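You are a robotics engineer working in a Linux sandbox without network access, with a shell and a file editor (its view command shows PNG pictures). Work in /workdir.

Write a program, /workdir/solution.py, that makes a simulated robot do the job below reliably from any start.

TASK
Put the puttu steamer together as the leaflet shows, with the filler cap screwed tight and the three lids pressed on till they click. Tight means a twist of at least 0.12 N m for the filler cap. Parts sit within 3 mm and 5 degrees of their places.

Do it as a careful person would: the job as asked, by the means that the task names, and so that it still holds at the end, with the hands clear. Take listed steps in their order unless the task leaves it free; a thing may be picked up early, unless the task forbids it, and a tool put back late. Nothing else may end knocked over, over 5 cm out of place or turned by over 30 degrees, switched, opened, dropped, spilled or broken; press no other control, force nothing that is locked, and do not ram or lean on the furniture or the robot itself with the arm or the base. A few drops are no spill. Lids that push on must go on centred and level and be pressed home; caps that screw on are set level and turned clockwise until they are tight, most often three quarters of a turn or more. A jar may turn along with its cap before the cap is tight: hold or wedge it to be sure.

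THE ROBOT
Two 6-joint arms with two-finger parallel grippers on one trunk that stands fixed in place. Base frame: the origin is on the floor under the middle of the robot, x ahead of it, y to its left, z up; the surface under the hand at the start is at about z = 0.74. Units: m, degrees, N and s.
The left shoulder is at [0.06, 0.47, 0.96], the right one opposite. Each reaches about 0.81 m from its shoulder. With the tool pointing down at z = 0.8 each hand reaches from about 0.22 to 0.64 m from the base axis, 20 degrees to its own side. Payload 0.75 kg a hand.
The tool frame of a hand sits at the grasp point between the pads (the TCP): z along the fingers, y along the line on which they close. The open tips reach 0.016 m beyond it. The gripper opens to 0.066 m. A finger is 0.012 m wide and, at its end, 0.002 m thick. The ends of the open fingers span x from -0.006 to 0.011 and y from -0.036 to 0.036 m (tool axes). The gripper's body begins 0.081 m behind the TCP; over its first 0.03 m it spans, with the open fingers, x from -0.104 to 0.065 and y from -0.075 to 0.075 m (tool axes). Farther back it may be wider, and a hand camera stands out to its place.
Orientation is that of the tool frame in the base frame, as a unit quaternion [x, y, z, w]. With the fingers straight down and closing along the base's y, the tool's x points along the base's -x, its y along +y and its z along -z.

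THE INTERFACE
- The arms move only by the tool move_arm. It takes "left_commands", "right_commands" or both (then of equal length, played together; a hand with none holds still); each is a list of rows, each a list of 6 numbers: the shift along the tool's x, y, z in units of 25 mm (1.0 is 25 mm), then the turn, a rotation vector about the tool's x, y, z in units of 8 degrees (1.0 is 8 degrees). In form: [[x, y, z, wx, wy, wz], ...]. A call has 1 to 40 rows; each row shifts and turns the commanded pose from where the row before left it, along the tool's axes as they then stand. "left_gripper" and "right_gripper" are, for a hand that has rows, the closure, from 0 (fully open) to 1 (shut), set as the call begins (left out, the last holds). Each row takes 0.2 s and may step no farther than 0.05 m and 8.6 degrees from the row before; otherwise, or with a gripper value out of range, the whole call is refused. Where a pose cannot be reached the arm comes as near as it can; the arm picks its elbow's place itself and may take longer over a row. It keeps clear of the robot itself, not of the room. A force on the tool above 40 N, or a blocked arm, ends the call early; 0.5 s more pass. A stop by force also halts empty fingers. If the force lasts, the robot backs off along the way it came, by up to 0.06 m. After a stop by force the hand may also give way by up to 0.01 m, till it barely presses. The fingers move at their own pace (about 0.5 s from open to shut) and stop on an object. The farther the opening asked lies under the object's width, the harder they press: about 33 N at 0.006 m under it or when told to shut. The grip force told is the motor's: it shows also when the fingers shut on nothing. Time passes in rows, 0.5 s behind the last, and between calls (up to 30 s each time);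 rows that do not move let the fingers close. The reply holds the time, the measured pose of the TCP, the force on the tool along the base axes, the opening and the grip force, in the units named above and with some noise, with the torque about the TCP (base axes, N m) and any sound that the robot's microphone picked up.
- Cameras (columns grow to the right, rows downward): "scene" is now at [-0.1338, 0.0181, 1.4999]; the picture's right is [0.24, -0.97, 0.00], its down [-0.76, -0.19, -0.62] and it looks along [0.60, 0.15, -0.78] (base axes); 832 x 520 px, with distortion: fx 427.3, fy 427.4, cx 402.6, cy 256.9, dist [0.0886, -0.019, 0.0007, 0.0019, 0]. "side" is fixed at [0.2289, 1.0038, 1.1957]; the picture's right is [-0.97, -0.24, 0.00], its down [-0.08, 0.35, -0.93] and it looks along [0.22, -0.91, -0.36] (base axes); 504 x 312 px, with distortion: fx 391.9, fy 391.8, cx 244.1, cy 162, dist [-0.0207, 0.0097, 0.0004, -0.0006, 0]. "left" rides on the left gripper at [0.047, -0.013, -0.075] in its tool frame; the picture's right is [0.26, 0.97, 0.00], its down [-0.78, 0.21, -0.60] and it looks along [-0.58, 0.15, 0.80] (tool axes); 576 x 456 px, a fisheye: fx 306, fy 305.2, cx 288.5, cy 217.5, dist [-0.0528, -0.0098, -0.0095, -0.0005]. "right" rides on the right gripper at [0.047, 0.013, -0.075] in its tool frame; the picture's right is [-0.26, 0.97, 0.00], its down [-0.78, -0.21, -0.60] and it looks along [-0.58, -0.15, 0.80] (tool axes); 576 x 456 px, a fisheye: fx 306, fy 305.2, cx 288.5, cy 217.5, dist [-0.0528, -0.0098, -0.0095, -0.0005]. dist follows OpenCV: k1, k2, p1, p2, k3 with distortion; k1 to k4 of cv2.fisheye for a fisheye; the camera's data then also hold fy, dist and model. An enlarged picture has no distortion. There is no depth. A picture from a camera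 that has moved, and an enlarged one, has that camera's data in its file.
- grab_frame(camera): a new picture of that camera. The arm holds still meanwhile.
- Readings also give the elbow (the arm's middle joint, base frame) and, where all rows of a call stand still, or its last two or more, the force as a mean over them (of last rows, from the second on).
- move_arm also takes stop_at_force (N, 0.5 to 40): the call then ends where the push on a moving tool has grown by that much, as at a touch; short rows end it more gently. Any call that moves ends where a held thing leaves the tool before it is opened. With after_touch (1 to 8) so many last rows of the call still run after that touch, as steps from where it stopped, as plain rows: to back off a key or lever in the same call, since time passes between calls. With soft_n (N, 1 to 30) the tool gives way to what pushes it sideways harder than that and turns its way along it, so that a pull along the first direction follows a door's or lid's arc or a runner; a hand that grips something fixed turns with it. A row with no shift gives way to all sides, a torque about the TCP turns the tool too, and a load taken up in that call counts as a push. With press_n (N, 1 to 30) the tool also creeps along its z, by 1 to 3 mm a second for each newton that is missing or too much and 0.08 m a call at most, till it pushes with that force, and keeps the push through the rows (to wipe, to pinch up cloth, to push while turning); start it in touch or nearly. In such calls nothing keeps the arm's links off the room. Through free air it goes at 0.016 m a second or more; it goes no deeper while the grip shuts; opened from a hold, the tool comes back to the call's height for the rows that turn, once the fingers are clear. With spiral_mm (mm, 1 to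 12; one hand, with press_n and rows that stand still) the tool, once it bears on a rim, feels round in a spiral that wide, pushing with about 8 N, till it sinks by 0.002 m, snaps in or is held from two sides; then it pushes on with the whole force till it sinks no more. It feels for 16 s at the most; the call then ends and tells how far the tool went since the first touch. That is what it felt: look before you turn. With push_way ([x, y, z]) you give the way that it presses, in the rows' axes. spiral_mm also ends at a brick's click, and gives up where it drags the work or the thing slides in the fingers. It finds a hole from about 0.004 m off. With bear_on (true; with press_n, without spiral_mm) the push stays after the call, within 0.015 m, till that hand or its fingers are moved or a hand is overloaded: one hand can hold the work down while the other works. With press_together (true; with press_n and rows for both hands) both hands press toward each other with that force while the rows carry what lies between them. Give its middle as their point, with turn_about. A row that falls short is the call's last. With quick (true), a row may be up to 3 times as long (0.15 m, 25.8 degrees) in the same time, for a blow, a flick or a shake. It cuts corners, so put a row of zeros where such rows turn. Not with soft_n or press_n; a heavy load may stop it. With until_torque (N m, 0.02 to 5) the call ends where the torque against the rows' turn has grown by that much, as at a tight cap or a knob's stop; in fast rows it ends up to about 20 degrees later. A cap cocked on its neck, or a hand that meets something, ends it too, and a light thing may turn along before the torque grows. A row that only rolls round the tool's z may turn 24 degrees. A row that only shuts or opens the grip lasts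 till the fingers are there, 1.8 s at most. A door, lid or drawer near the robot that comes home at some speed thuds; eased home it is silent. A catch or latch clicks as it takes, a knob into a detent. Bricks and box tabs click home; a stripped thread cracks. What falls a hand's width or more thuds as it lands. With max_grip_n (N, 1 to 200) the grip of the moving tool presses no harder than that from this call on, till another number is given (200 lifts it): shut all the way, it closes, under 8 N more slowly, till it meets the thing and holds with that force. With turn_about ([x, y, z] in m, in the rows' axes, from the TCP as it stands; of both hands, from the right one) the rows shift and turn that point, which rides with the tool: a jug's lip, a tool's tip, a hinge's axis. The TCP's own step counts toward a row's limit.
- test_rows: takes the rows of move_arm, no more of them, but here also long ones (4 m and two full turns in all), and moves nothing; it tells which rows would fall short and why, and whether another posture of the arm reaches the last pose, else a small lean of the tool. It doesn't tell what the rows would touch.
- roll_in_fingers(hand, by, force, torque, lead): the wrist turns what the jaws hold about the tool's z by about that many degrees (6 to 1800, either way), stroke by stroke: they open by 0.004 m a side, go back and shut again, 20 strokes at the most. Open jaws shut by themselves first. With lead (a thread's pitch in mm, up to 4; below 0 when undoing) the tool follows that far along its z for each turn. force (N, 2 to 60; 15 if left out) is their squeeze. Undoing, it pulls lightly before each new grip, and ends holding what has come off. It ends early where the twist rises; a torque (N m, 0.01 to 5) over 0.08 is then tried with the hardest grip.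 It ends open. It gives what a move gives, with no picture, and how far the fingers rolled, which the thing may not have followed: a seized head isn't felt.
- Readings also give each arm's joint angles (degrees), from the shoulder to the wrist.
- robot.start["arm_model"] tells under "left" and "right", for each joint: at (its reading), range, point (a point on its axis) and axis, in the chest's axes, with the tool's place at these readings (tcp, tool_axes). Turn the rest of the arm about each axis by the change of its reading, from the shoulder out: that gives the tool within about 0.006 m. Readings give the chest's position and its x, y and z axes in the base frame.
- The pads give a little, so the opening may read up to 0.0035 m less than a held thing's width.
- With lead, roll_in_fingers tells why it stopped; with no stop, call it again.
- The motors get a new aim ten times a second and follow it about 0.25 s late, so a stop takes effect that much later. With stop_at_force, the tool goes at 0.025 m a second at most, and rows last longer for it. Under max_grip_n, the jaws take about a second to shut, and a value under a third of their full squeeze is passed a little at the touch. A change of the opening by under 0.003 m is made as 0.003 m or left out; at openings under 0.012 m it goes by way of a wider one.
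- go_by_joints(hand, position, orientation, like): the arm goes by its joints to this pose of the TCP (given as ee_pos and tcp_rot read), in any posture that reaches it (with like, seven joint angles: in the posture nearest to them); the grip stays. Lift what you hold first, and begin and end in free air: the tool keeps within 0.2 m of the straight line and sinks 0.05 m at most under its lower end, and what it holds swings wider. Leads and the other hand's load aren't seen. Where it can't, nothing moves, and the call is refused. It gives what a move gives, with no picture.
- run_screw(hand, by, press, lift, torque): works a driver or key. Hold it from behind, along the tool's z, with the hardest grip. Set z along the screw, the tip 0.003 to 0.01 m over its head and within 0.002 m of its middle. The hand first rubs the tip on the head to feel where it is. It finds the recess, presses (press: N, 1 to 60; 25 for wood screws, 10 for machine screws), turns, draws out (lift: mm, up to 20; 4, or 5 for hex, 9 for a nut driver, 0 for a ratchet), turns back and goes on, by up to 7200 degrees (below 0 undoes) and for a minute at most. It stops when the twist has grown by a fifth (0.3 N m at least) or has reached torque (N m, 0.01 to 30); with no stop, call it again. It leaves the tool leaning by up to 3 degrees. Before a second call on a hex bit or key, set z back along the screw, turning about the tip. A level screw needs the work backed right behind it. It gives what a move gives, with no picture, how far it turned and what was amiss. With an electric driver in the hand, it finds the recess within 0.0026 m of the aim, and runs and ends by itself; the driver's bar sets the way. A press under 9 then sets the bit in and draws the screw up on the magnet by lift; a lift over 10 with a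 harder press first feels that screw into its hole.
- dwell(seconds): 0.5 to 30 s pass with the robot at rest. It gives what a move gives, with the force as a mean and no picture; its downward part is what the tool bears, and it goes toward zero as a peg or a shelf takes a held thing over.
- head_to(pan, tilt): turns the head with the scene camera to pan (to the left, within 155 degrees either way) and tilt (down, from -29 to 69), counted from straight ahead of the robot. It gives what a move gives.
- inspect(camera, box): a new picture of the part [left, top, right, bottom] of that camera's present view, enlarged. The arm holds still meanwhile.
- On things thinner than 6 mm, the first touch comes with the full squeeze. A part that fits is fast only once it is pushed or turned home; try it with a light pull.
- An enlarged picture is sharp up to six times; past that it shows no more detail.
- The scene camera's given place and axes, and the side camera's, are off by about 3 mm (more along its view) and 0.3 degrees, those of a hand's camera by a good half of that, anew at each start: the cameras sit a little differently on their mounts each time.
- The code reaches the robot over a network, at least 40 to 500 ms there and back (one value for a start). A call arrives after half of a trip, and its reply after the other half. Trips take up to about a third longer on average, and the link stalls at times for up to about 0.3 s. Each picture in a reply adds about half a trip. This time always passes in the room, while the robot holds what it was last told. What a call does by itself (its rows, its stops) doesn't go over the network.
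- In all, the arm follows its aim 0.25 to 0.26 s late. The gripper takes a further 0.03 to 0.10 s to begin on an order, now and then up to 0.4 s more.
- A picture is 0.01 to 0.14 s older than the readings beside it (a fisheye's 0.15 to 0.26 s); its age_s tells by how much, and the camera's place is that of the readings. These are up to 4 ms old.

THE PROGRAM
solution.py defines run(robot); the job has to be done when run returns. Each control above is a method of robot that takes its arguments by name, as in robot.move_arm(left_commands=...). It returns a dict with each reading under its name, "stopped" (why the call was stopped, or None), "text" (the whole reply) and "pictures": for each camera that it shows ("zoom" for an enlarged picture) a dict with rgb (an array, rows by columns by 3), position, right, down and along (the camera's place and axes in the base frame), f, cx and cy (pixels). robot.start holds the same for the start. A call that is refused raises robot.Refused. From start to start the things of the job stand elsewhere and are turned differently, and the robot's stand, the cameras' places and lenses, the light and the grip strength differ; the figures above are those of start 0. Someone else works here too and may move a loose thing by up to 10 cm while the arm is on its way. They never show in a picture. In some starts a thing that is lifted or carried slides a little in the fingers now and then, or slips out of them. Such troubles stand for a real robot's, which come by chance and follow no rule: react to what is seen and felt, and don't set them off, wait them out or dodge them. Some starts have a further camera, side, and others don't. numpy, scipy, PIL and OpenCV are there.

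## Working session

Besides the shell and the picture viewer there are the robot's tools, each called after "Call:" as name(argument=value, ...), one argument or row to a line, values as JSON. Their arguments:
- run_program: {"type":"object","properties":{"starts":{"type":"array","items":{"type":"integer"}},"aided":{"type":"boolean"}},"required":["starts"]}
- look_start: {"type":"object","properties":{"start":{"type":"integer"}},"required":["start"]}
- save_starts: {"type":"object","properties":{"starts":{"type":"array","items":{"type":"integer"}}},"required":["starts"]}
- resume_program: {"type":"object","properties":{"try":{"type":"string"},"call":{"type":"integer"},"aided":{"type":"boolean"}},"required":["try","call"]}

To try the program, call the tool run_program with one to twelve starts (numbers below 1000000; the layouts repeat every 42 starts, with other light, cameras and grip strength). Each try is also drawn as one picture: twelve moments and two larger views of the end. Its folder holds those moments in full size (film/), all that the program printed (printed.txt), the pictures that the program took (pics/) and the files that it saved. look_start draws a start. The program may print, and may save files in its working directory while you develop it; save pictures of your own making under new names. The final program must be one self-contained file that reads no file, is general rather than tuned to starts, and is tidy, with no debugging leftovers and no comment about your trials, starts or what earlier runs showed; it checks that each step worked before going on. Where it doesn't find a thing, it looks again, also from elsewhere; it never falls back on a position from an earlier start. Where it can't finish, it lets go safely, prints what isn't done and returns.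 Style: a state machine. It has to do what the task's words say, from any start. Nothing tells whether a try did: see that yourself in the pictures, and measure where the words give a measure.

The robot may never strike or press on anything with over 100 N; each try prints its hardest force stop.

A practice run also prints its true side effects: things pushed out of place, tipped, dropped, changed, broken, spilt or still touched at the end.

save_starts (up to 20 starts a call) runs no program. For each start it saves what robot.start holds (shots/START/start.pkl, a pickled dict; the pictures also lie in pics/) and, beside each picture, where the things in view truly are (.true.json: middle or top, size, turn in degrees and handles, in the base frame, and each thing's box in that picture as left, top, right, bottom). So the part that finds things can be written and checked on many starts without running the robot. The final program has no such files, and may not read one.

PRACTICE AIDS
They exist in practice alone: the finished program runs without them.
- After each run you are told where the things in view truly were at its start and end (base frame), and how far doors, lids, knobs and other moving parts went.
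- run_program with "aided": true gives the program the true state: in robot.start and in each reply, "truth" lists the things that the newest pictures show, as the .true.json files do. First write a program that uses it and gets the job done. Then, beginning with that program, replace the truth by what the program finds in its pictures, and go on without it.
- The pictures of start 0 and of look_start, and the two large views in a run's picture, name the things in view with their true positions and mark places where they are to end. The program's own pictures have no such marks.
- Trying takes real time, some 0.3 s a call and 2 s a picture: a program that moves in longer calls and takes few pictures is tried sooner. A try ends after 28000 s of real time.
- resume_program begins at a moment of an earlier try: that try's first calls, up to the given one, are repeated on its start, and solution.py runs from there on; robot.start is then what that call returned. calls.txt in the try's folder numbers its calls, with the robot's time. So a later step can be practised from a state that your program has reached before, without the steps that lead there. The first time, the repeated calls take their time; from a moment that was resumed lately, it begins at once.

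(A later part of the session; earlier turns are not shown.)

```bash
cd /workdir && cat src/30_vision.py src/50_scene.py
```

```text
# ---------------------------------------------------------------- pictures, and fitting the parts' edges to them

def camera_pose(pic):
    axes = Rotation.from_matrix(np.column_stack([pic["right"], pic["down"], pic["along"]]))
    return pose(pic["position"], axes.as_matrix())


class View:
    """A picture and the frame of its camera. free marks the pixels that may show parts."""

    def __init__(self, pic, camera):
        self.rgb, self.camera = pic["rgb"], camera
        self.size = np.array(self.rgb.shape[1::-1])
        self.f = np.array([pic["f"], pic.get("fy", pic["f"])])
        self.centre = np.array([pic["cx"], pic["cy"]])
        self.dist, self.fisheye = pic.get("dist"), pic.get("model") == "fisheye"
        self.free = np.zeros(self.rgb.shape[:2], np.uint8)
        self.free[3:-3, 3:-3] = 1
        if self.fisheye:
            rows, cols = np.indices(self.free.shape)
            self.free[np.hypot(cols - self.centre[0], rows - self.centre[1]) > 0.96 * self.f[0]] = 0
        self.image = np.sqrt(self.rgb.astype(np.float32) + 12) * 24
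        self.smooth = cv2.GaussianBlur(self.image, (0, 0), 0.7)
        self.maps = {}

    def project(self, points):
        c = apply(inverse(self.camera.T), points)
        if self.fisheye:
            r = norm(c[..., :2]) + 1e-12
            angle = np.minimum(np.arctan2(r, c[..., 2]), 1.3)
            xy = c[..., :2] * (angle * np.polyval(np.r_[self.dist[::-1], 1], angle ** 2) / r)[..., None]
        else:
            xy = c[..., :2] / np.maximum(c[..., 2:], 1e-3)
            if self.dist is not None:
                k1, k2, p1, p2, k3 = self.dist
                x, y = np.clip(xy[..., 0], -1.8, 1.8), np.clip(xy[..., 1], -1.8, 1.8)
                r2 = x * x + y * y
                gain = 1 + r2 * (k1 + r2 * (k2 + r2 * k3))
                xy = np.stack([x * gain + 2 * p1 * x * y + p2 * (r2 + 2 * x * x),
                               y * gain + 2 * p2 * x * y + p1 * (r2 + 2 * y * y)], -1)
        return xy * self.f + self.centre

    def shows(self, uv):
        at = np.clip(np.round(uv).astype(int), 0, self.size - 1)
        return self.free[at[..., 1], at[..., 0]] > 0

    def cover(self, points, margin):
        """Rule out the part of the picture that a convex body with these corners takes up."""
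        hull = cv2.convexHull(np.clip(self.project(points), -9999, 9999).astype(np.int32))
        cv2.fillConvexPoly(self.free, hull, 0)
        cv2.polylines(self.free, [hull], True, 0, 2 * margin)

    def edge_maps(self, blur):
        """For each of eight directions, how surely (0 to 1) an edge across it lies near each pixel."""
        if blur not in self.maps:
            if 0 not in self.maps:
                soft = cv2.GaussianBlur(self.image, (0, 0), 1.0)
                dx, dy = cv2.Sobel(soft, -1, 1, 0) / 8, cv2.Sobel(soft, -1, 0, 1) / 8
                xx, yy, xy = (dx * dx).sum(2), (dy * dy).sum(2), (dx * dy).sum(2)
                way, strength = 0.5 * np.arctan2(2 * xy, xx - yy), np.hypot(xx - yy, 2 * xy)
                sure = strength / (strength + 20 + 12 * np.median(strength))
                self.maps[0] = [(sure * np.cos(way - k * np.pi / 8) ** 12).astype(np.float32) for k in range(8)]
            disc = cv2.getStructuringElement(cv2.MORPH_ELLIPSE, (2 * (blur // 2) + 1,) * 2)
            maps = np.array([cv2.GaussianBlur(cv2.dilate(m, disc), (0, 0), 0.5 * blur) for m in self.maps[0]])
            maps[:, self.free == 0] = 0.2
            self.maps[blur] = maps
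        return self.maps[blur]

    def edges_across(self, uv, normal, reach):
        """The edges on a line across each point: offsets in pixels, and how sure each is (0 where there is none)."""
        steps = np.arange(-reach - 1.5, reach + 1.6, 0.5)
        line = steps[None, :, None] * normal[:, None]
        along = normal[:, ::-1] * (1, -1)
        colour = sum(cv2.remap(self.smooth, ((uv + k * along)[:, None] + line).astype(np.float32), None,
                               cv2.INTER_LINEAR, borderMode=cv2.BORDER_REPLICATE) for k in (-1.5, 0, 1.5)) / 3
        slope = norm(colour[:, 4:] - colour[:, :-4])
        before, here, after = slope[:, :-2], slope[:, 1:-1], slope[:, 2:]
        peak = (here >= before) & (here > after)
        offset = steps[3:-3] + 0.25 * peak * (before - after) / np.minimum(before - 2 * here + after, -1e-6)
        return offset, peak * here ** 2 / (here ** 2 + 14 * here + 150)


class Trace:
    """The edge points of a part that a view should show, some pixels apart, and how they move with the part."""

    def __init__(self, view, part, points, ways, weights):
        self.view, self.part, self.weights = view, part, weights
        self.uv = view.project(points)
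        slope = np.stack(view.project(points + 1e-5 * np.eye(3)[:, None]) - self.uv, -1) / 1e-5
        self.normal = unit((slope @ ways[..., None])[..., 0])[:, ::-1] * (1, -1)
        self.motion = np.concatenate([slope, np.cross((points - part.pos)[:, None], slope)], -1)

    def moves(self, twists):
        return (self.motion.reshape(-1, 6).astype(np.float32) @ twists.astype(np.float32)).reshape(len(self.uv), 2, -1)

    def scores(self, twists, blur):
        """How much of it lies on edges after each of the twists (in columns)."""
        moves = self.moves(twists)
        cols, rows = (np.clip(moves[:, k] + self.uv[:, k, None] + 0.5, 0, self.view.size[k] - 1).astype(int) for k in (0, 1))
        way = np.round(np.arctan2(self.normal[:, 1], self.normal[:, 0]) * 8 / np.pi).astype(int) % 8
        return self.weights @ self.view.edge_maps(blur)[way[:, None], rows, cols]


def traces(view, parts, others, pixels):
    """The traces of the parts in a view, without what they and the others hide."""
    eye, found = view.camera.pos, []
    for index, part in enumerate(parts):
        points, ways, weights = part.outline(eye, pixels * norm(part.at(20) - eye) / view.f[0] / MM)
        found.append((points, ways, weights, np.full(len(points), index)))
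    columns = [np.concatenate(column) for column in zip(*found)]
    keep = view.shows(view.project(columns[0]))
    for part in list(parts) + list(others):
        keep[keep] = ~part.hides(columns[0][keep], eye)
    chosen = [keep & (columns[3] == index) for index in range(len(parts))]
    return [Trace(view, part, *(column[mine] for column in columns[:3]))
            for part, mine in zip(parts, chosen) if mine.sum() >= 4]


class Fit:
    """Corrects the belief till the edges of the parts lie on those in the views. The others only hide things."""

    def __init__(self, views, parts, others=()):
        self.views, self.parts, self.others = views, parts, others
        self.belief = parts[0].belief
        self.start = self.belief.x.copy()
        self.root = np.linalg.cholesky(self.belief.cov + 1e-14 * np.eye(len(self.start)))
        self.u, self.cov = np.zeros(len(self.start)), np.eye(len(self.start))
        self.hits = []

    def traces(self, pixels):
        """Each trace with the twist of its part against its camera per standard deviation."""
        return [(trace, trace.part.slope_against(view.camera) @ self.root)
                for view in self.views for trace in traces(view, self.parts, self.others, pixels)]

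    def move(self, step):
        self.u = self.u + step
        self.belief.x[:] = self.start + self.root @ self.u

    def search(self, rounds=7, draws=2000):
        """Find the edges roughly, anywhere within the belief's uncertainty."""
        random, lines = np.random.default_rng(0), self.traces(9)
        if not lines:
            return self
        sway = sum(slope.T @ np.einsum("pia,pib->ab", trace.motion, trace.motion) @ slope / len(trace.uv)
                   for trace, slope in lines)
        size, ways = np.linalg.eigh(sway)
        ways = ways[:, size > 1.5][:, -14:]
        cov = 1.5 * np.eye(ways.shape[1])
        for _ in range(rounds if ways.size else 0):
            tries = np.linalg.cholesky(cov) @ random.standard_normal((len(cov), draws))
            tries[:, 0] = 0
            score, widest = -0.5 * ((tries + (self.u @ ways)[:, None]) ** 2).sum(0), 0
            for trace, slope in lines:
                twists = slope @ ways @ tries
                swept = np.median(trace.moves(twists[:, :50]).std(2))
                score += trace.scores(twists, int(np.clip(swept / 3.5, 1, 5)))
                widest = max(widest, swept)
            best = tries[:, np.argsort(-score)[:30]]
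            self.move(ways @ best[:, 0])
            cov = 0.02 * (best - best[:, :1]) @ (best - best[:, :1]).T + 0.1 * cov
            if widest < 1.5:
                break
            lines = self.traces(9)
        return self

    def refine(self, widths=(3.0, 1.8, 1.2, 1.0)):
        """Lay the edges exactly."""
        for width in widths:
            lines = [(trace, slope, (trace.normal[..., None] * trace.motion).sum(1))
                     + trace.view.edges_across(trace.uv, trace.normal, np.ceil(3 * width))
                     for trace, slope in self.traces(4)]
            step = np.zeros(len(self.u))
            for _ in range(4):
                matrix, pull, self.hits = np.eye(len(step)), -self.u, []
                for trace, slope, across, offset, sure in lines:
                    miss = offset - (across @ (slope @ step))[:, None]
                    merit = sure * np.exp(-0.5 * (miss / width) ** 2)
                    pick = np.arange(len(merit)), merit.argmax(1)
                    weighted = across.T * trace.weights * merit[pick] / (3 * width ** 2)
                    matrix += slope.T @ (weighted @ across) @ slope
                    pull = pull + slope.T @ (weighted @ offset[pick])
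                    self.hits.append((trace, (sure * (abs(miss) < 1.2)).max(1) > 0.2))
                step = np.linalg.solve(matrix, pull)
            self.cov = np.linalg.inv(matrix)
            self.move(step)
        return self

    def match(self, part=None, view=None):
        """The share of the edges in sight that were found, and how many points are in sight."""
        mine = [(trace.weights, hit) for trace, hit in self.hits if part in (None, trace.part) and view in (None, trace.view)]
        if not mine:
            return 0.0, 0
        weights, hit = (np.concatenate(column) for column in zip(*mine))
        return weights @ hit / weights.sum(), len(hit)

    def merit(self):
        return sum(trace.weights @ (hit - 0.5) for trace, hit in self.hits)

    def accept(self):
        self.move(0)
        cov = self.root @ self.cov @ self.root.T
        self.belief.cov[:] = (cov + cov.T) / 2

    def undo(self):
        self.belief.x[:] = self.start


# ---------------------------------------------------------------- finding the parts and keeping track of them

WORK_AREA = (0.18, 0.74), (-0.45, 0.69)
BOARD_HEIGHT = 0.75
STANDING = spread((2.5, 2.5, 0.4), (0.15, 0.15, 1.0))


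class Scene:
    """The arms, the cameras and the parts that have been found."""

    def __init__(self, robot):
        self.robot, self.belief = robot, Belief()
        self.left, self.right = self.arms = [Arm(robot, self.belief, name) for name in ("left", "right")]
        self.head, self.board = Frame(self.belief), Frame(self.belief)
        self.board.put(None, pose(UP * BOARD_HEIGHT), spread((0, 0, 5), 0))
        self.parts, self.doubted = [], set()
        self.missing = [Part(self.belief, kind) for kind, count in COUNT.items() for _ in range(count)]
        self.overview = None

    def all(self, kind):
        return [part for part in self.parts if part.kind == kind]

    # -- pictures

    def aim_head(self):
        way = np.r_[np.mean(WORK_AREA, 1), BOARD_HEIGHT] - self.robot.start["pictures"]["scene"]["position"]
        self.robot.head_to(pan=float(np.degrees(np.arctan2(way[1], way[0]))),
                           tilt=float(np.degrees(np.arctan2(-way[2], norm(way[:2])))))
        self.robot.dwell(seconds=0.5)
        pic = self.robot.grab_frame(camera="scene")["pictures"]["scene"]
        self.head.put(None, camera_pose(pic), spread(3, 0.3))
        self.overview = View(pic, self.head)

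    def zoom(self, points):
        """An enlarged picture from the head that takes in these points, without what the arms hide."""
        uv, size = self.overview.project(points), self.overview.size
        half = np.minimum(max((np.ptp(uv, axis=0) / size).max(), 1 / 6), 1) * size / 2
        middle = np.clip((uv.min(0) + uv.max(0)) / 2, half, size - half)
        box = np.r_[middle - half, middle + half].round().astype(int).tolist()
        view = View(self.robot.inspect(camera="scene", box=box)["pictures"]["zoom"], self.head)
        for arm in self.arms:
            places = arm.chain(arm.q + arm.play(arm.q))[0]
            for piece in finger_pieces(arm.gap) + [box_points(box) for box in BODY]:
                view.cover(apply(arm.T, piece.reshape(-1, 3)), 3)
            for link in (places[1:3], places[2:4]):
                view.cover(padded(link, 0.045), 3)
        return view

    def zoom_on(self, parts, margin=0.015):
        return self.zoom(padded(np.vstack([part.skin for part in parts]), margin))

    def hand_view(self, arm):
        view = View(self.robot.grab_frame(camera=arm.name)["pictures"][arm.name], arm.camera)
        for piece in finger_pieces(arm.gap):
            view.cover(apply(arm.T, piece.reshape(-1, 3)), 4)
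        return view

    # -- the search

    def stand(self, part, pos, cov=STANDING, yaw=0.0):
        part.put(self.board, pose(np.r_[pos[:2], self.board.pos[2]], spin(2, yaw)), cov)

    def spots(self, view, part, area):
        """The places in an area where the view has most edges like those of the part standing there."""
        cell, grid = 0.05, np.linspace(-0.025, 0.025, 21)
        twists = np.zeros((6, grid.size ** 2))
        twists[:2] = np.reshape(np.meshgrid(grid, grid), (2, -1))
        found = []
        for x, y in itertools.product(*(np.arange(low + cell / 2, high + cell / 2, cell) for low, high in area)):
            self.stand(part, (x, y))
            points, ways, weights = part.outline(self.head.pos, 14 if part.kind in ("pot", "plate") else 6)
            keep = ~part.hides(points, self.head.pos)
            if part.kind == "plate":
                keep &= abs(norm((points - part.pos)[:, :2]) - 0.05) > 0.03
            trace = Trace(view, part, points[keep], ways[keep], weights[keep])
            scores = trace.scores(twists, 2) / trace.weights.sum()
            found.append((scores.max(), np.array([x, y]) + twists[:2, scores.argmax()]))
        return sorted(found, key=lambda spot: -spot[0])

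    def fit_standing(self, view, part, place):
        """Fit a part that stands near this place; the pose and the share of its edges that were found."""
        results = []
        for yaw in np.radians(np.arange(0, 120, 15) if part.kind == "plate" else [0]):
            self.stand(part, place, spread((2.5, 2.5, 3), (0.15, 0.15, 6 * (part.kind == "plate"))), yaw)
            fit = Fit([view], [part], self.near(part)).search(3, 300).refine((2.0, 1.3, 1.0))
            results.append((self.evidence(fit), part.T))
            fit.undo()
        return max(results, key=lambda result: result[0])

    @staticmethod
    def evidence(fit):
        """The share of a single part's edges that were found, less if most of it is out of sight."""
        (view,), (part,), (match, count) = fit.views, fit.parts, fit.match()
        eye = view.camera.pos
        points = part.outline(eye, 4 * norm(part.at(20) - eye) / view.f[0] / MM)[0]
        return match * min(1.0, 0.5 + 0.7 * count / (~part.hides(points, eye)).sum()) * (count > 25)

    def near(self, part):
        return [other for other in self.parts if other is not part and norm(other.middle - part.middle) < 0.3]

    def overlaps(self, part):
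        core = (part.skin + part.middle) / 2
        return any(other.distance(part.skin).min() < -0.004 or norm(other.middle - core).min() < 0.6 * RADIUS[other.kind] * MM
                   for other in self.near(part))

    def confirm(self, part, T, view, least):
        """Count a part that may stand at T as found if it does; without a view, a close look is taken."""
        part.put(self.board, T, spread((3, 3, 5), (0.3, 0.3, 2 * (part.kind == "plate"))))
        if self.overlaps(part):
            return False
        view = view or self.zoom_on([part])
        fit = Fit([view], [part], self.near(part)).search().refine()
        found, evidence = part.T, self.evidence(fit)
        sunk = part.kind == "tube" and part.pos[2] < self.board.pos[2] - 0.006
        fit.undo()
        note("confirm", part.kind, found[:3, 3], (evidence, fit.match()[1]))
        if evidence < least:
            return False
        if not sunk:
            ray = found[:3, 3] - self.head.pos
            level = found[:3, 3] + ray * (self.board.pos[2] - found[2, 3]) / ray[2]
            self.stand(part, level, yaw=np.arctan2(found[1, 0], found[0, 0]))
        else:
            part.put(self.board, found, spread(4, 0.3))
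        Fit([view], [part], self.near(part)).search().refine().accept()
        self.missing.remove(part)
        self.parts.append(part)
        return True

    def tiles(self):
        """Pictures from the head that cover the work area, each with its piece of that."""
        cuts = [np.linspace(low, high, 1 + int(np.ceil((high - low) / most))) for (low, high), most in zip(WORK_AREA, (0.3, 0.4))]
        areas = [(across, along) for across in zip(cuts[0], cuts[0][1:]) for along in zip(cuts[1], cuts[1][1:])]
        return [(self.zoom(padded(np.array(list(itertools.product(*area, (0.75, 0.87)))), 0.06)), area) for area in areas]

    def find(self, tiles, least=0.8):
        """Search the pictures for the missing parts, standing upright."""
        for kind in COUNT:
            wanted = [part for part in self.missing if part.kind == kind]
            if not wanted:
                continue
            spots = sorted((spot + (view,) for view, area in tiles for spot in self.spots(view, wanted[0], area)),
                           key=lambda spot: -spot[0])
            places, fits = [], []
            for score, place, view in spots:
                self.stand(wanted[0], place)
                if score > 0.45 and len(places) < len(wanted) + 4 and all(norm(place - other) > 0.012 for other in places) \
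                        and not self.overlaps(wanted[0]):
                    places.append(place)
                    fits.append(self.fit_standing(view, wanted[0], place) + (view,))
                    if sum(fit[0] > 0.9 for fit in fits) == len(wanted):
                        break
            for match, T, view in sorted(fits, key=lambda fit: -fit[0]):
                plain = match > 0.92 and kind not in ("pot", "plate", "tube")
                if wanted and match > least and self.confirm(wanted[0], T, view if plain else None, least - 0.1):
                    wanted.pop(0)

    # -- keeping track

    def lose(self, part):
        for rider in [other for other in self.parts if part in other.stack]:
            self.parts.remove(rider)
            self.missing.append(rider)

    def look(self, focus, arm=None, head=True, least=0.55, else_at=()):
        """Correct the belief from fresh pictures; tells whether the parts in focus were about where they should be,
        or the first of them at one of the other poses given."""
        views = ([self.hand_view(arm)] if arm else []) + ([self.zoom_on(focus)] if head and focus else [])
        if len(else_at):
            self.pick_pose(views, focus[0], [focus[0].T] + list(else_at))
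        return self.explain(views, focus, least)

    def pick_pose(self, views, part, poses):
        """Put a part at the pose near which it fits the views best; the first will do if it fits well."""
        merits = []
        for T in poses:
            part.put(part.parent, T, part.slack)
            fit = Fit(views, [part], self.near(part)).search(5, 600).refine((2.0, 1.3, 1.0))
            merits.append(fit.merit())
            fit.undo()
            note("pose", part.kind, fit.match(), merits[-1])
            if fit.match()[0] > 0.85 and fit.match()[1] > 60:
                break
        part.put(part.parent, poses[np.argmax(merits)], part.slack)

    def explain(self, views, focus, least):
        """Fit the parts to the views, allowing those in focus more and more freedom till they match."""
        for part in self.parts:
            part.loosen(spread(0.04, 0.01))
        cov, fits = self.belief.cov.copy(), []
        for freedom in (0, 1, 3):
            for part in {bearer for part in focus for bearer in part.stack}:
                part.loosen(freedom ** 2 * part.slack)
            fit = Fit(views, self.parts).search(8, 2000 * (1 + freedom)).refine()
            each = [fit.match(part, view) for part in focus + [None] for view in views]
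            seen = all(match > 0.55 or count < 40 for match, count in map(fit.match, focus)) \
                and all(match > least and count > 15 for match, count in map(fit.match, focus[:1])) and fit.match()[0] > 0.55
            note("look", fit, focus, seen, freedom)
            fit.undo()
            self.belief.cov[:] = cov
            if seen:
                fits.append((fit.merit() - 5 * freedom, fit))
                if all(match > 0.75 - 10 / max(count, 1) for match, count in each):
                    break
        if fits:
            fit = max(fits, key=lambda pair: pair[0])[1]
            fit.accept()
            self.doubted |= {part for part in self.parts if fit.match(part)[0] < 0.3 and fit.match(part)[1] > 60}
        return bool(fits)

    def review(self):
        """With the arms aside: give up the parts that are gone from their places, and search for all that are missing."""
        tiles = self.tiles()
        fit = Fit([view for view, _ in tiles], self.parts).refine()
        fit.undo()
        for part in list(self.parts):
            match, count = fit.match(part)
            if part in self.parts and (match < 0.6 and count > 30 or part in self.doubted) and not self.look([part]):
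                note("lost", part.kind, part.pos, match, count)
                self.lose(part)
        self.doubted = set()
        self.find(tiles)
```

```bash
cd /workdir && cat src/40_arm.py src/60_plan.py
```

```text
# ---------------------------------------------------------------- the arms

UPPER_ARM, FOREARM, HAND = 0.30594, 0.3, 0.1998
ELBOW_BEND = np.radians(11.31)
JOINT_RANGE = np.radians([[-175, 175], [-92.7, 81.3], [-9.3, 166.7], [-175, 175], [-105, 126], [-175, 175]])
OPEN = 0.066
BRISK = 0.2  # m/s; faster moves need quick rows
CAMERA_ON_LEFT_HAND = pose((0.0471, -0.0128, -0.0745), spin(2, np.radians(-14.83)) @ spin(1, np.radians(-36.65)) @ spin(2, np.pi / 2))
STIFFNESS = np.array([63.0, 370.0, 330.0, 15.0, 55.0, 15.0])  # N m per radian
FRICTION = np.radians([0.13, 0.68, 0.38, 0.15, 0.28, 0.12])  # how far a moving joint trails its aim
STICKING = np.radians([0.03, 0.42, 0.1, 0.05, 0.1, 0.05])  # and how much farther one that barely moves
SAG = np.radians([0.0, 0.112, 0.078, 0.0, 0.15, 0.0])  # how far it hangs under its aim, per N m of weight
CREEP = np.array([5.0, 22.0, 20.0])  # s in which the first three joints creep up to an aim within their friction

# A finger's sections (z, x from, x to, thickness) and the boxes of the gripper's body (x, y, z ranges), mm in tool axes.
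FINGER = np.array([(16, -4, 8, 2), (-15, -14, 18, 13), (-42, -23, 27, 23), (-55, -25, 35, 26), (-80, -22, 24, 26)])
BODY = [((-33, 33), (-75, 75), (-125, -81)), ((-35, 35), (-50, 50), (-215, -125)),
        ((25, 67), (-33, 33), (-115, -72)), ((-104, -25), (-30, 30), (-140, -83))]


def finger_pieces(gap):
    """The corners of convex pieces that make up the two fingers, in the tool's frame."""
    sections = [np.array([(x * MM, side * (gap / 2 + y * MM), z * MM) for x in (x0, x1) for y in (0, thick)])
                for side in (1, -1) for z, x0, x1, thick in FINGER]
    return [np.linspace(sections[k], sections[k + 1], 7) for k in range(len(sections) - 1) if k != len(FINGER) - 1]


def finger_points(gap):
    corners = np.concatenate(finger_pieces(gap))
    return np.concatenate([corners, (corners[:, :2] + corners[:, 2:]) / 2], 1).reshape(-1, 3)


def box_points(box):
    grid = np.stack(np.meshgrid(*(np.linspace(low, high, (high - low) // 15 + 2) for low, high in box)), -1).reshape(-1, 3)
    return grid[((grid == grid.min(0)) | (grid == grid.max(0))).any(1)] * MM


BODY_POINTS = np.vstack([box_points(box) for box in BODY])


class Arm:
    """One arm. Its angles q are those that the motors read; T is where the tool truly is thought to be."""

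    def __init__(self, robot, belief, name):
        self.robot, self.belief, self.name = robot, belief, name
        self.side = 1 if name == "left" else -1
        self.shoulder = np.round(np.add(robot.start["arm_model"][name]["point"][1], robot.start["chest position"]), 3)
        self.slot = belief.slot(13)
        belief.cov[self.slot, self.slot] = np.diag(np.r_[np.radians([1.2, 0.8, 0.8, 2.5, 1.2, 2.5, 0.04, 0.06, 0.4, 0.6]), [0.5 * MM] * 3] ** 2)
        self.read(robot.start)
        self.aim = self.q.copy()
        self.bias, self.closure, self.sure = np.zeros(6), 0.0, False
        self.load, self.parked = None, False
        mirror = np.diag([1, self.side, 1, 1]) @ CAMERA_ON_LEFT_HAND @ np.diag([self.side, 1, 1, 1])
        self.camera = Frame(belief)
        self.camera.put(self, self.T @ mirror, spread(1.5, 0.2))

    # -- geometry

    def chain(self, q):
        """For true angles: each joint's place and axis, and the tool's pose."""
        place, rot, places, axes = self.shoulder + 0 * q[..., :3], np.eye(3), [], []
        for k, (axis, length) in enumerate(zip((2, 1, 1, 2, 1, 2), (0, UPPER_ARM, FOREARM, 0, 0, HAND))):
            rot = rot @ spin(axis, q[..., k])
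            places.append(place)
            axes.append(rot[..., axis])
            place = place + length * rot[..., 2]
        return np.stack(places, -2), np.stack(axes, -2), pose(place, rot)

    def angles(self, T):
        """The true angles for tool poses, with the elbow up; NaN where the arm is too short."""
        wrist = T[..., :3, 3] - HAND * T[..., :3, 2] - self.shoulder
        way, span = np.arctan2(wrist[..., 1], wrist[..., 0]), norm(wrist)
        cosine = (span ** 2 - UPPER_ARM ** 2 - FOREARM ** 2) / (2 * UPPER_ARM * FOREARM)
        elbow = np.arccos(np.where(abs(cosine) < 1, cosine, np.nan))
        lean = np.arccos(wrist[..., 2] / span) - np.arctan2(FOREARM * np.sin(elbow), UPPER_ARM + FOREARM * np.cos(elbow))
        rest = np.swapaxes(spin(2, way) @ spin(1, lean + elbow), -1, -2) @ T[..., :3, :3]
        return np.stack([way, lean, elbow, np.arctan2(rest[..., 1, 2], rest[..., 0, 2]),
                         np.arccos(np.clip(rest[..., 2, 2], -1, 1)), np.arctan2(rest[..., 2, 1], -rest[..., 2, 0])], -1)

    def jacobian(self, q):
        places, axes, T = self.chain(q)
        return np.hstack([np.cross(axes, T[:3, 3] - places), axes]).T

    def weight_torques(self, q):
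        places, axes, T = self.chain(q)
        masses = ((places[..., 2, :], 0.9, 1), (places[..., 3, :], 1.0, 2), (T[..., :3, 3] - 0.12 * T[..., :3, 2], 0.9, 4))
        return sum((np.cross(at[..., None, :] - places, -9.8 * mass * UP) * axes).sum(-1) * (np.arange(6) <= last)
                   for at, mass, last in masses)

    def play(self, q):
        """By how much the true angles differ from those that are read."""
        error = self.belief.x[self.slot]
        return error[:6] + self.weight_torques(q) * np.r_[0, error[6:10], 0]

    def tool(self, q):
        return shifted(self.chain(q + self.play(q))[2], self.belief.x[self.slot][10:])

    def solve(self, T):
        """The readings at which the tool truly is at T."""
        true = self.angles(shifted(T, -self.belief.x[self.slot][10:]))
        return true - self.play(true - self.play(true))

    @property
    def T(self):
        key = self.q.tobytes() + self.belief.x[self.slot].tobytes()
        if key != self.known[0]:
            self.known = key, self.tool(self.q)
        return self.known[1]

    @property
    def pos(self):
        return self.T[:3, 3]

    def slope(self):
        jacobian, out = self.jacobian(self.q + self.play(self.q)), np.zeros((6, len(self.belief.x)))
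        out[:, self.slot] = np.hstack([jacobian, (jacobian * self.weight_torques(self.q))[:, 1:5], np.eye(6, 3)])
        return out

    # -- motion

    def read(self, reply):
        mine = {key[len(self.name) + 1:]: value for key, value in reply.items() if key.startswith(self.name + "_")}
        q = np.radians(np.delete(mine["joint angles"], 2)) * (-self.side, 1, 1, -self.side, 1, -self.side)
        q[1:3] += ELBOW_BEND, -ELBOW_BEND
        told = pose(mine["ee_pos"], Rotation.from_quat(mine["tcp_rot"]).as_matrix())
        weighted = self.jacobian(q).T * (25, 25, 25, 1, 1, 1)
        self.q = q + np.linalg.solve(weighted @ self.jacobian(q) + np.eye(6), weighted @ twist_between(self.chain(q)[2], told))
        self.gap, self.force, self.torque = mine["finger_gap"], np.array(mine["contact_force"]), np.array(mine["ft_torque"])
        self.known = None, None

    def call(self, control, **arguments):
        reply = getattr(self.robot, control)(**arguments)
        self.read(reply)
        self.belief.cov[self.slot, self.slot] += np.diag(np.r_[np.radians([0.006] * 3 + [0.012] * 3), [0] * 4, [0.05 * MM] * 3] ** 2)
        return reply

    def take_over(self):
        """In free air: make sure of the pose that the motors aim at, which rows only change relatively."""
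        self.aim = self.q + self.hang(self.q)
        T = self.chain(self.aim)[2]
        self.call("go_by_joints", hand=self.name, position=T[:3, 3].tolist(),
                  orientation=Rotation.from_matrix(T[:3, :3]).as_quat().tolist())
        self.sure = True

    def send(self, aims, **options):
        """Give the motors these angles, one set a row."""
        options[self.name + "_gripper"] = self.closure
        for first in range(0, len(aims), 40):
            poses = self.chain(np.vstack([self.aim, aims[first:first + 40]]))[2]
            steps = [inverse(before) @ after for before, after in zip(poses, poses[1:])]
            options[self.name + "_commands"] = [np.r_[step[:3, 3] / 0.025, np.degrees(rotvec(step[:3, :3])) / 8].tolist()
                                                for step in steps]
            reply = self.call("move_arm", **options)
            before, self.aim = self.aim, np.array(aims[first:first + 40][-1])
            if reply["stopped"] and "until_torque" in options:
                self.aim, self.sure = np.r_[before[:5], self.q[5] + self.torque[2] / STIFFNESS[5]], False
                break
            if reply["stopped"]:
                self.aim, self.sure = self.q + self.hang(self.q), False
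                raise Trouble(f"the {self.name} arm was stopped: {reply['stopped']}")
        return reply

    def hang(self, q):
        """The lead at which no joint is strained."""
        return self.bias - SAG * self.weight_torques(q)

    def pressing(self, q, force):
        """The aim at which the tool, held up at the posture q, pushes straight down with that force."""
        lead = -force * self.jacobian(q)[2] / STIFFNESS
        return q + self.hang(q) + lead + np.clip(4 * lead, -FRICTION, FRICTION)

    def relax(self):
        self.send([self.q + self.hang(self.q)] * 2)

    def roll_to(self, angle, pace, **options):
        """Turn the last joint alone to that angle, by pace degrees a row."""
        goal = np.r_[self.aim[:5], np.radians(angle)]
        rows = int(np.ceil(abs(angle - np.degrees(self.aim[5])) / pace))
        return self.send(np.vstack([np.linspace(self.aim, goal, rows + 1)[1:], goal]), **options)

    def dip(self, angle):
        """Sink by the shoulder alone, which strays less than a move of all joints."""
        start, lead = self.q + self.hang(self.q), np.eye(6)[1] * (FRICTION + 0.6 * STICKING)
        goal = start + np.eye(6)[1] * angle
        self.send(np.vstack([np.linspace(start + lead, goal + lead, 5), goal + lead, goal + lead, goal]))

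    def paced(self, path, speed):
        """Postures along a path, one a row, that start and end gently."""
        fine = np.vstack([np.linspace(a, b, 12)[:-1] for a, b in zip(path, path[1:])] + [path[-1]])
        poses = self.chain(fine)[2]
        turned = np.arccos(np.clip(((poses[1:, :3, :3] * poses[:-1, :3, :3]).sum((1, 2)) - 1) / 2, -1, 1))
        rows = np.maximum(norm(np.diff(poses[:, :3, 3], axis=0)) / (0.2 * speed), turned / (0.33 if speed > BRISK else min(0.12, 2.5 * speed)))
        clock = np.r_[0, np.cumsum(rows + 1e-9)]
        count = np.arange(1, np.ceil(clock[-1] + 1.2) + 1)
        times = np.cumsum(np.minimum(1, 0.45 * np.minimum(count, count[::-1])))
        return np.column_stack([np.interp(times * clock[-1] / times[-1], clock, joint) for joint in fine.T])

    def follow(self, legs, speed, free=True):
        """Go along these legs of readings, leading each joint by its friction, and come to rest unstrained."""
        path = self.q[None]
        for leg in legs:
            path = np.vstack([path, self.paced(np.vstack([path[-1], leg]), speed)])
        steps = np.diff(path, axis=0)
        way = np.sign(steps) * (np.ptp(path, axis=0) > 0.4 * FRICTION.min())
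        aims = path[1:] + self.hang(path[1:]) + way * (FRICTION + STICKING * np.exp(-abs(steps) / 0.006))
        first = np.linspace(self.aim, aims[0] - steps[0], 2 + int(abs(aims[0] - steps[0] - self.aim).max() / 0.03))[1:]
        self.send(np.vstack([first, aims, aims[-1], aims[-1], path[-1] + self.hang(path[-1])]), quick=speed > BRISK)
        note("followed", speed, free, *np.degrees([path[-1], path[-1] - self.q, steps.sum(0), steps[-1], aims[-1] - self.q, self.bias]))
        if free:
            moved = abs(steps[-3:].sum(0)) > 1.5 * FRICTION
            self.bias += 0.25 * moved * np.clip(path[-1] - self.q, -0.01, 0.01)

    def lines(self, *goals):
        """Legs of readings that take the tool straight from here to each of these poses in turn."""
        legs = []
        for start, goal in zip((self.T,) + goals, goals):
            twist = twist_between(start, goal)
            shares = np.linspace(0, 1, 2 + int(norm(twist[:3]) / 0.01 + norm(twist[3:]) / 0.05))[1:]
            legs.append(self.solve(np.array([pose(start[:3, 3] + s * twist[:3], turn(s * twist[3:]) @ start[:3, :3]) for s in shares])))
        path = np.vstack([self.q] + legs)
        if not within_range(path[1:], 0.5).all() or abs(np.diff(path, axis=0)).max() > 1:
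            raise Trouble(f"the {self.name} arm doesn't reach there")
        return legs

    def settle(self, point, goal, within):
        """Bring a point of the tool's frame to the goal with the first three joints, whose last bit is crept."""
        boost = np.ones(3)
        for _ in range(8):
            now, before = apply(self.T, point), self.q[:3]
            miss = goal - now
            if norm(miss * (1, 1, 0.3)) < within:
                break
            step = np.linalg.solve(carried(self.jacobian(self.q), now - self.pos)[:3, :3], miss)
            jump = abs(step) > 0.5 * FRICTION[:3]
            lead = np.where(jump, step + np.sign(step) * (FRICTION + 0.8 * STICKING)[:3] * boost, np.clip(step * CREEP / 2, -FRICTION[:3], FRICTION[:3]) * 0.9)
            rest = self.q + self.hang(self.q)
            self.send([rest + np.pad(lead, (0, 3))] * (4 if jump.any() else 11) + [rest + np.pad(step, (0, 3))])
            note("settle", miss / MM, np.degrees(step), np.degrees(lead), np.degrees(self.q[:3] - before))
            boost = np.where(jump & ((self.q[:3] - before) / step < 0.4), boost + 0.25, 1)

    def pause(self, rows, **options):
        return self.send([self.aim] * rows, **options)

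    def set_opening(self, gap):
        """The fingers go there during the next move."""
        self.closure = float(np.clip(1 - gap / OPEN, 0, 1))

    def open_to(self, gap):
        self.set_opening(gap)
        self.pause(1)

    def shut(self, force):
        self.closure = 1.0
        self.pause(5 if force < 8 else 2, max_grip_n=force)


def within_range(q, margin):
    return ((q > JOINT_RANGE[:, 0] + np.radians(margin)) & (q < JOINT_RANGE[:, 1] - np.radians(margin))).all(-1)


# ---------------------------------------------------------------- planning grips and ways

# How each part is held: that point along the finger lies at that height on the part, with the tips no lower than
# floor (mm); the opening before and the force; the leans of the tool to choose from, best first (degrees; below 0
# the camera is on the upper side, from where it sees down through the part).
Grip = namedtuple("Grip", "pad height floor width opening force leans")
GRIPS = {
    "plate": Grip(4, 27, 13, 18, 34, 40, (0, 10, -10, 20, -20)),
    "cap": Grip(8, 9.5, 2, 25.8, 42, 30, (0, -15, 15, 30, -30)),
    "ring": Grip(14, 5, 1.2, 5.7, 22, 200, (0, -10, 10, -20, 20, 30)),
    "tube": Grip(0, 135, 100, 50, 66, 25, (-30, -38, -22, -46, 20, 30, 40, 50)),
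    "sleeve": Grip(2, 37, 15, 59.6, 66, 15, (-30, -22, -38, -46, 20, 30, 40, 50)),
    "sieve": Grip(5, 118, 100, 10.8, 32, 25, (-30, -38, -46, -54, 30, 40, 50, 60)),
    "lid": Grip(8, 21, 11.5, 15.8, 34, 40, (-20, -30, 10, 20, 30, -40, 40, 50)),
}
HOVER = 0.03
RING_WALL = 25.1
Seat = namedtuple("Seat", "holder offset stroke spare within yaws")
Way = namedtuple("Way", "cost lean yaw q short")
ANY_YAW = np.radians(np.arange(0, 360, 10))


def hold_for(kind, lean):
    """The part's pose in the tool's frame when it is held with that lean."""
    grip, lean = GRIPS[kind], np.radians(lean)
    height = max(grip.height, grip.floor + (16 - grip.pad) * np.cos(lean) + 6 * abs(np.sin(lean)))
    aside = {"cap": (0, 0), "ring": (2, -RING_WALL)}.get(kind, (2, 0))  # the cap on the wrist's axis, the soft ring by its wall
    return pose(np.r_[aside, grip.pad] * MM) @ inverse(pose(UP * height * MM, spin(1, np.pi - lean)))


def presented(part):
    """The pose in which the fingers take a part, and the turns about its axis to choose from."""
    if part.kind != "ring" or part.axis[2] > 0.98:
        return part.T, ANY_YAW
    high = unit(-part.axis * (1, 1, 0))  # a ring that leans is taken by its high side, and the pinch levels it
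    level = np.column_stack([np.cross(high, UP), high, UP])
    pinched = part.middle + RING_WALL * MM * swing(UP, part.axis) @ high
    return pose(pinched - (RING_WALL * high + HEIGHT["ring"] / 2 * UP) * MM, level), np.radians([0, 8, -8])


def strain(q):
    """A cost for postures near a limit or a singularity; infinite for those that won't do."""
    degrees = np.degrees(q)
    cost = (np.maximum(40 - degrees[..., 2], 0) / 15) ** 2 + (np.maximum(30 - degrees[..., 4], 0) / 12) ** 2 \
        + (degrees[..., 3] / 40) ** 2 + abs(degrees[..., 5]) / 2000 + (np.maximum(abs(degrees[..., 5]) - 160, 0) / 12) ** 2
    return np.where(within_range(q, 5) & (degrees[..., 2] > 15) & (degrees[..., 4] > 10), cost, np.inf)


class Planner:
    def __init__(self, scene):
        self.scene, self.failed = scene, []

    def distance(self, points, parts, most=0.03):
        """For each set of points, how near it comes to the parts."""
        least = np.full(len(points), most)
        low, high = points.min((0, 1)), points.max((0, 1))
        for part in parts:
            middle, reach = part.middle, part.extent + most
            if norm(middle - np.clip(middle, low, high)) < reach:
                close = ((points - middle) ** 2).sum(-1) < reach ** 2
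                if close.any():
                    np.minimum.at(least, np.nonzero(close)[0], part.distance(points[close]))
        return least

    def clearance(self, arm, q, gap, held=None, hold=None, met=()):
        """At each posture, how near the arm and what it holds come to other things, and the hand to what is to be met."""
        tools = arm.tool(q)
        places = arm.chain(q + arm.play(q))[0]
        forearm = places[:, 3, None] + np.linspace(0, 1, 12)[:, None] * (places[:, 2] - places[:, 3])[:, None]
        hand = apply(tools, np.vstack([finger_points(gap), BODY_POINTS]))
        load = [apply(tools @ hold, SKIN[held.kind])] if held else []
        parts = [part for part in self.scene.parts if part is not held]
        others, touched = [part for part in parts if part not in met], [part for part in parts if part in met]
        ground = min([self.scene.board.pos[2]] + [part.skin[:, 2].min() for part in touched])
        wide = [self.distance(points, others) for points in [hand] + load] + [self.distance(forearm, parts, 0.08) - 0.045]
        if not met:
            wide += [points[..., 2].min(1) - ground for points in [hand] + load]
        return np.min(wide, 0), np.minimum(self.distance(hand, touched), hand[..., 2].min(1) - ground + 0.002)

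    def ways(self, arm, target, hold, yaws, heights, check, lean=None, tries=7):
        """The best few ways to have a part, held so, at the target and at the heights above it."""
        tools = target @ pose(rot=spin(2, yaws)) @ inverse(hold)
        q = arm.solve(shifted(tools[:, None], heights[:, None] * UP))
        costs = strain(q).max(1) + np.where(abs(np.diff(q, axis=1)).max((1, 2)) < 1, 0, np.inf)
        for failed in self.failed:
            costs += 1.5 * (abs(q[:, -1] - failed).max(1) < 0.25)
        found, order = [], np.argsort(costs)
        for k in np.r_[order[::3], order[1::3], order[2::3]] if lean == 0 or lean is None else order:
            if np.isfinite(costs[k]) and sum(way.cost < costs[k] + 1 for way in found) < tries:
                cost, short = check(q[k])
                if np.isfinite(cost):
                    found.append(Way(costs[k] + cost, lean, yaws[k], q[k], short))
        return sorted(found, key=lambda way: way.cost)

    def ways_to_take(self, arm, part, lean):
        def check(q):
            wide, close = self.clearance(arm, q, GRIPS[part.kind].opening * MM, met=part.stack)
            return (crowding(wide.min()) if wide.min() > 0.004 and close.min() > 0 else np.inf), 0.0

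        target, yaws = presented(part)
        return self.ways(arm, target, hold_for(part.kind, lean), yaws, np.array([0, 0.5, 1.2]) * HOVER, check, lean)

    def ways_to_seat(self, arm, part, hold, seat, lean=None):
        heights = np.r_[np.arange(0, seat.stroke, 0.006 if seat.spare else 0.012), seat.stroke + np.array([0, 0.6]) * HOVER]
        if part.kind == "ring" and seat.spare:
            heights = heights[-2:]
        met = [seat.holder] + [other for other in self.scene.parts if rides_with(other, seat) or other in getattr(seat.holder, "stack", ())]

        def check(q):
            wide, close = self.clearance(arm, q, min(OPEN, (GRIPS[part.kind].width + 6) * MM), part, hold, met)
            stop = np.nonzero((wide < 0.004) | (close < {"sieve": 0.0025, "ring": -0.002}.get(part.kind, 0.0005)))[0].max(initial=-1) + 1
            if stop == len(heights) or heights[stop] > seat.spare:
                return np.inf, 0.0
            return crowding(wide[stop:]).mean() + (heights[stop] - heights[0]) / 0.012, heights[stop]

        return self.ways(arm, seat_pose(seat), hold, seat.yaws, heights, check, lean)

    def transfer(self, arm, part, seat):
        """The best pair of ways to take the part and to seat it, with their cost; None if there is none."""
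        best = None
        for rank, lean in enumerate(GRIPS[part.kind].leans):
            if best and best[0] < 0.5 * rank + 1:
                break
            takes = self.ways_to_take(arm, part, lean)
            seats = takes and self.ways_to_seat(arm, part, hold_for(part.kind, lean), seat._replace(yaws=ANY_YAW), lean)
            for take, put in itertools.product(takes, seats):
                askew = abs(wrapped(put.yaw - take.yaw - seat.yaws)).min()
                cost = 0.5 * rank + take.cost + put.cost + ((take.q[0, 5] - put.q[0, 5]) / 2) ** 2 + (askew / 0.15) ** 2
                if not best or cost < best[0]:
                    best = cost, take, put
        return best

    def route(self, arm, goal):
        """Postures that lead from the present one to the goal, well clear of everything."""
        hold = arm.load and inverse(arm.T) @ arm.load.T
        ends = np.array([arm.q, goal])
        rooms, tips = self.clearance(arm, ends, arm.gap, arm.load, hold)[0], arm.tool(ends)[:, :3, 3]

        def free(q):
            tools = arm.tool(q)
            allowed = np.minimum((rooms - 0.003 + 0.06 * norm(tools[:, None, :3, 3] - tips)).min(1), 0.018)
            upright = not arm.load or (tools @ hold)[:, 2, 2] > min(0.8, arm.load.axis[2] - 0.05)
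            return upright & (self.clearance(arm, q, arm.gap, arm.load, hold)[0] >= allowed)

        def detours(q, rises):
            T, inward = arm.tool(q), -heading(q[0])
            found = arm.solve(shifted(T, np.array([up * UP + back * inward for up in rises for back in (0, 0.05, 0.11, 0.19)])))
            return found[np.isfinite(strain(found)) & (abs(found - q).max(1) < 1.8)]

        nodes = np.vstack([detours(q, (0.005, 0.04, 0.09, 0.15, 0.23)) for q in ends] + [detours(ends.mean(0), (0.08, 0.16, 0.24))])
        nodes = np.vstack([ends, nodes[free(nodes)]]) if len(nodes) else ends
        lengths = norm((nodes[:, None] - nodes) * (0.55, 0.55, 0.4, 0.15, 0.25, 0.1))
        costs, checked = lengths + 0.06, set()
        while True:
            before = dijkstra(costs, indices=1, return_predecessors=True)[1]
            if before[0] < 0:
                raise Trouble(f"no free way for the {arm.name} arm")
            route = [0]
            while route[-1] != 1:
                route.append(before[route[-1]])
            for i, j in set(zip(route, route[1:])) - checked:
                if not free(np.linspace(nodes[i], nodes[j], 2 + int(lengths[i, j] / 0.015))).all():
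                    costs[i, j] = costs[j, i] = np.inf
                    break
                checked.add((i, j))
            else:
                return nodes[route[1:]]


def crowding(room):
    return (np.maximum(0.02 - room, 0) / 0.008) ** 2


def seat_pose(seat):
    return seat.holder.T @ pose(np.asarray(seat.offset) * MM)


def rides_with(part, seat):
    """Whether a part is already on the axis of a seat."""
    return norm((part.pos - seat_pose(seat)[:3, 3])[:2]) < 0.01
```

```bash
cd /workdir && ls dev runs tmp | head -120; cat dev/b.sh dev/build.py dev/l.sh dev/ed.py dev/off.py; cat dev/dry.py
```

```text
dev:
b.sh
base.py
build.py
cal1.py
cal2.py
cal3.py
cal4.py
dbg.py
dbg_old.py
dry.py
e1.py
e2.py
e3.py
e4.py
ed.py
fing.py
geo.py
k1.py
k2.py
k3.py
k4.py
l.sh
mont.py
off.py
s1.py
s2.py
tail.py
v1.py

runs:
003_start0
004_start0
005_start0
005_start12
005_start4
006_start0
006_start1
006_start2
007_start3
007_start4
007_start5
008_start6
008_start7
009_start8
010_start1
011_start1
012_start1
013_start0
013_start2
013_start39
014_start0
014_start39
015_start0
016_start0
017_start0
018_start0
019_start0
020_start0
021_start0
022_start0
023_start0

tmp:
cal1.pkl
geo.pkl
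geo_0_0_scene.png
geo_0_10_scene.png
geo_0_11_side.png
geo_0_12_scene.png
geo_0_13_side.png
geo_0_14_scene.png
geo_0_15_side.png
geo_0_1_side.png
geo_0_2_scene.png
geo_0_3_side.png
geo_0_4_scene.png
geo_0_5_side.png
geo_0_6_scene.png
geo_0_7_side.png
geo_0_8_scene.png
geo_0_9_side.png
geo_12_32_scene.png
geo_12_33_side.png
geo_12_34_scene.png
geo_12_35_side.png
geo_12_36_scene.png
geo_12_37_side.png
geo_12_38_scene.png
geo_12_39_side.png
geo_12_40_scene.png
geo_12_41_side.png
geo_12_42_scene.png
geo_12_43_side.png
geo_12_44_scene.png
geo_12_45_side.png
geo_12_46_scene.png
geo_12_47_side.png
geo_4_16_scene.png
geo_4_17_side.png
geo_4_18_scene.png
geo_4_19_side.png
geo_4_20_scene.png
geo_4_21_side.png
geo_4_22_scene.png
geo_4_23_side.png
geo_4_24_scene.png
geo_4_25_side.png
geo_4_26_scene.png
geo_4_27_side.png
geo_4_28_scene.png
geo_4_29_side.png
geo_4_30_scene.png
geo_4_31_side.png
m.png
m2.png
opt.py
t.py
top.txt
x.py
#!/bin/bash
# usage: b.sh 'RESUME=...' ['SKIP=...'] [extra files]
cd /workdir; printf 'RESUME=None; SKIP=()\n%s\n' "$1" > tmp/opt.py; shift; python3 dev/build.py dev/tail.py "$@" tmp/opt.py
import sys,glob
src=''.join(open(f).read() for f in sorted(glob.glob('/workdir/src/*.py'))).rstrip()+'\n'
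for f in sys.argv[1:]: src+='\n\n'+open(f).read()
open('/workdir/solution.py','w').write(src)
compile(src,'s','exec'); print(len(src.splitlines()),'lines')
#!/bin/bash
# l.sh run [exclude-regex]
grep -v "confirm\|followed\|settle\|state .*\(carry\|align\|enter\|lower\|release\|check\|grasp\|approach\)${2:+\\|$2}" /workdir/runs/$1*/log.txt | cut -c1-${W:-170}
def sub(f,a,b,n=1):
    import glob
    f=glob.glob(f'/workdir/src/{f}*')[0]
    s=open(f).read(); assert s.count(a)>=1,(f,a); open(f,'w').write(s.replace(a,b,n))
import sys,pickle,glob,os,time
sys.path.insert(0,'/workdir/dev')
from mont import mont
for f in sorted(glob.glob('/workdir/src/*.py')): exec(compile(open(f).read(),f,'exec'))
exec(open('/workdir/dev/tail.py').read())
class Dummy:
    n=0;t=0;Refused=RuntimeError
ROBOT=Dummy(); T0=time.time()
def note(tag,*a):
    if tag not in('state',): print(tag,*a)
def load(run,n):
    return U(open(glob.glob(f'/workdir/runs/{run}*/st/{n}.pkl')[0],'rb')).load()[0]
import json
def pics_of(run):
    d=glob.glob(f'/workdir/runs/{run}*')[0]
    calls=[int(l.split()[0]) for l in open(d+'/calls.txt') if l.split() and l.split()[0].isdigit() and l.split()[-1] in ('grab_frame','inspect')]
    files=sorted((f for f in glob.glob(d+'/pics/*.png') if not os.path.basename(f).startswith('000')),key=lambda f:int(os.path.basename(f).split('_')[0]))
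    return dict(zip(calls[-len(files):],files))
def pic(f):
    d=json.load(open(f[:-4]+'.json')); d['rgb']=cv2.imread(f)[...,::-1].copy(); return d
def replay(run,n):
    """job at state n; pictures are served from the run, in order"""
    job=load(run,n); files=[f for k,f in sorted(pics_of(run).items()) if k>n]
    def serve(**k):
        f=files.pop(0); return {'pictures':{f[:-4].split('_')[-1]:pic(f)}}
    ROBOT.grab_frame=ROBOT.inspect=serve
    return job
_note=note
def note(tag,*a):
    if tag=='look':
        fit,focus,good,lvl=a
        mont([overlay(v,fit) for v in fit.views],2,'/workdir/tmp/m.png')
        print('look',good,lvl,' | '.join('%.2f/%d'%fit.match(None,v)+''.join(' %s %.2f/%d'%((p.kind,)+fit.match(p,v)) for p in focus) for v in fit.views))
    else: _note(tag,*a)
# planning-only dry run on the true layouts
exec(open('/workdir/dev/off.py').read())
import json
NAME={'puttu pot':'pot','nozzle plate':'plate','sealing ring':'ring','puttu tube':'tube','coir sleeve':'sleeve','stemmed sieve':'sieve','filler cap':'cap','tube lid':'lid'}
def truth(s):
    T={}
    for f in glob.glob(f'/workdir/shots/{s%42}/pics/000_*.true.json'):
        for t in json.load(open(f))['things']:
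            if t['name'] in NAME: T[(t['name'],tuple(t['centre']))]=(NAME[t['name']],np.array(t['centre']))
    return list(T.values())
class Fake:
    Refused=RuntimeError
    def __init__(s,st): s.start=st
def note(*a): pass
def dry(s,verbose=False):
    job=Job(Fake(pickle.load(open(f'/workdir/shots/{s}/start.pkl','rb')))); sc=job.scene; sc.board.put(None,pose(UP*.752),spread(0,0))
    for kind,c in truth(s):
        p=[p for p in sc.missing if p.kind==kind][0]; sc.stand(p,c); sc.missing.remove(p); sc.parts.append(p)
    lid=sc.all('lid')[0].pos if sc.all('lid') else np.array([.33,.02,0])
    for k,p in enumerate([p for p in sc.missing if p.kind=='lid']):
        sc.stand(p,(lid[0]-.01,lid[1]-.11*(k+1))); sc.missing.remove(p); sc.parts.append(p)
    job.spots=cv2.convexHull(np.array([p.pos[:2] for p in sc.parts],np.float32))
    for arm in sc.arms:
        arm.sure=True
        def follow(path,speed=0,free=True,arm=arm): arm.q=np.array(path[-1]).reshape(-1,6)[-1]; arm.travelled=getattr(arm,'travelled',0)+1
        arm.follow=follow; job.park(arm)
    out=[]; t0=time.time()
    try:
      while job.todo:
        job.choose(); arm,part=job.arm,job.part; take=job.way
        for o in sc.arms:
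            if o is not arm: job.park(o)
        arm.gap=GRIPS[part.kind].opening*MM; job.travel(arm,take.q[-1])
        arm.q=take.q[0]; part.put(arm,part.T,STANDING); arm.load=part; arm.gap=GRIPS[part.kind].width*MM; job.rise(HOVER)
        job.carry(); put=job.way; arm.q=arm.solve(job.tool_over_seat(put.short)); back=job.seat.stroke+.6*HOVER-put.short
        part.put(job.seat.holder,seat_pose(job.seat)@pose(rot=spin(2,put.yaw)),STANDING); arm.load=None
        if part.kind=='plate' and job.pot_too_far()>.006:
            pot=job.seat.holder; far=job.pot_too_far(); d=unit((arm.shoulder-pot.pos)*(1,1,0))*max(min(far,.04),far-.012); pot.put(sc.board,shifted(pot.T,d),STANDING); arm.q=arm.solve(shifted(arm.T,d))
        arm.gap=min(OPEN,arm.gap+.01); job.rise(max(back,HOVER))
        if job.mounting: job.fitted[job.step]=part
        out.append(f"{part.kind[:2]}{'' if job.mounting else 'R'}{take.lean}"+(f"/{take.cost:.0f}/{put.cost:.0f}" if max(take.cost,put.cost)>1.5 else '')+(f"_{put.short*1000:.0f}" if put.short else ''))
        if len(out)>35: raise Trouble('loop')
    except Trouble as e: out.append(f'!!! {job.step} {e}')
    print(s,'%.0fs'%(time.time()-t0),' '.join(out),flush=True); return job
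if __name__=='__main__':
    for s in sys.argv[1:]: dry(int(s))
```

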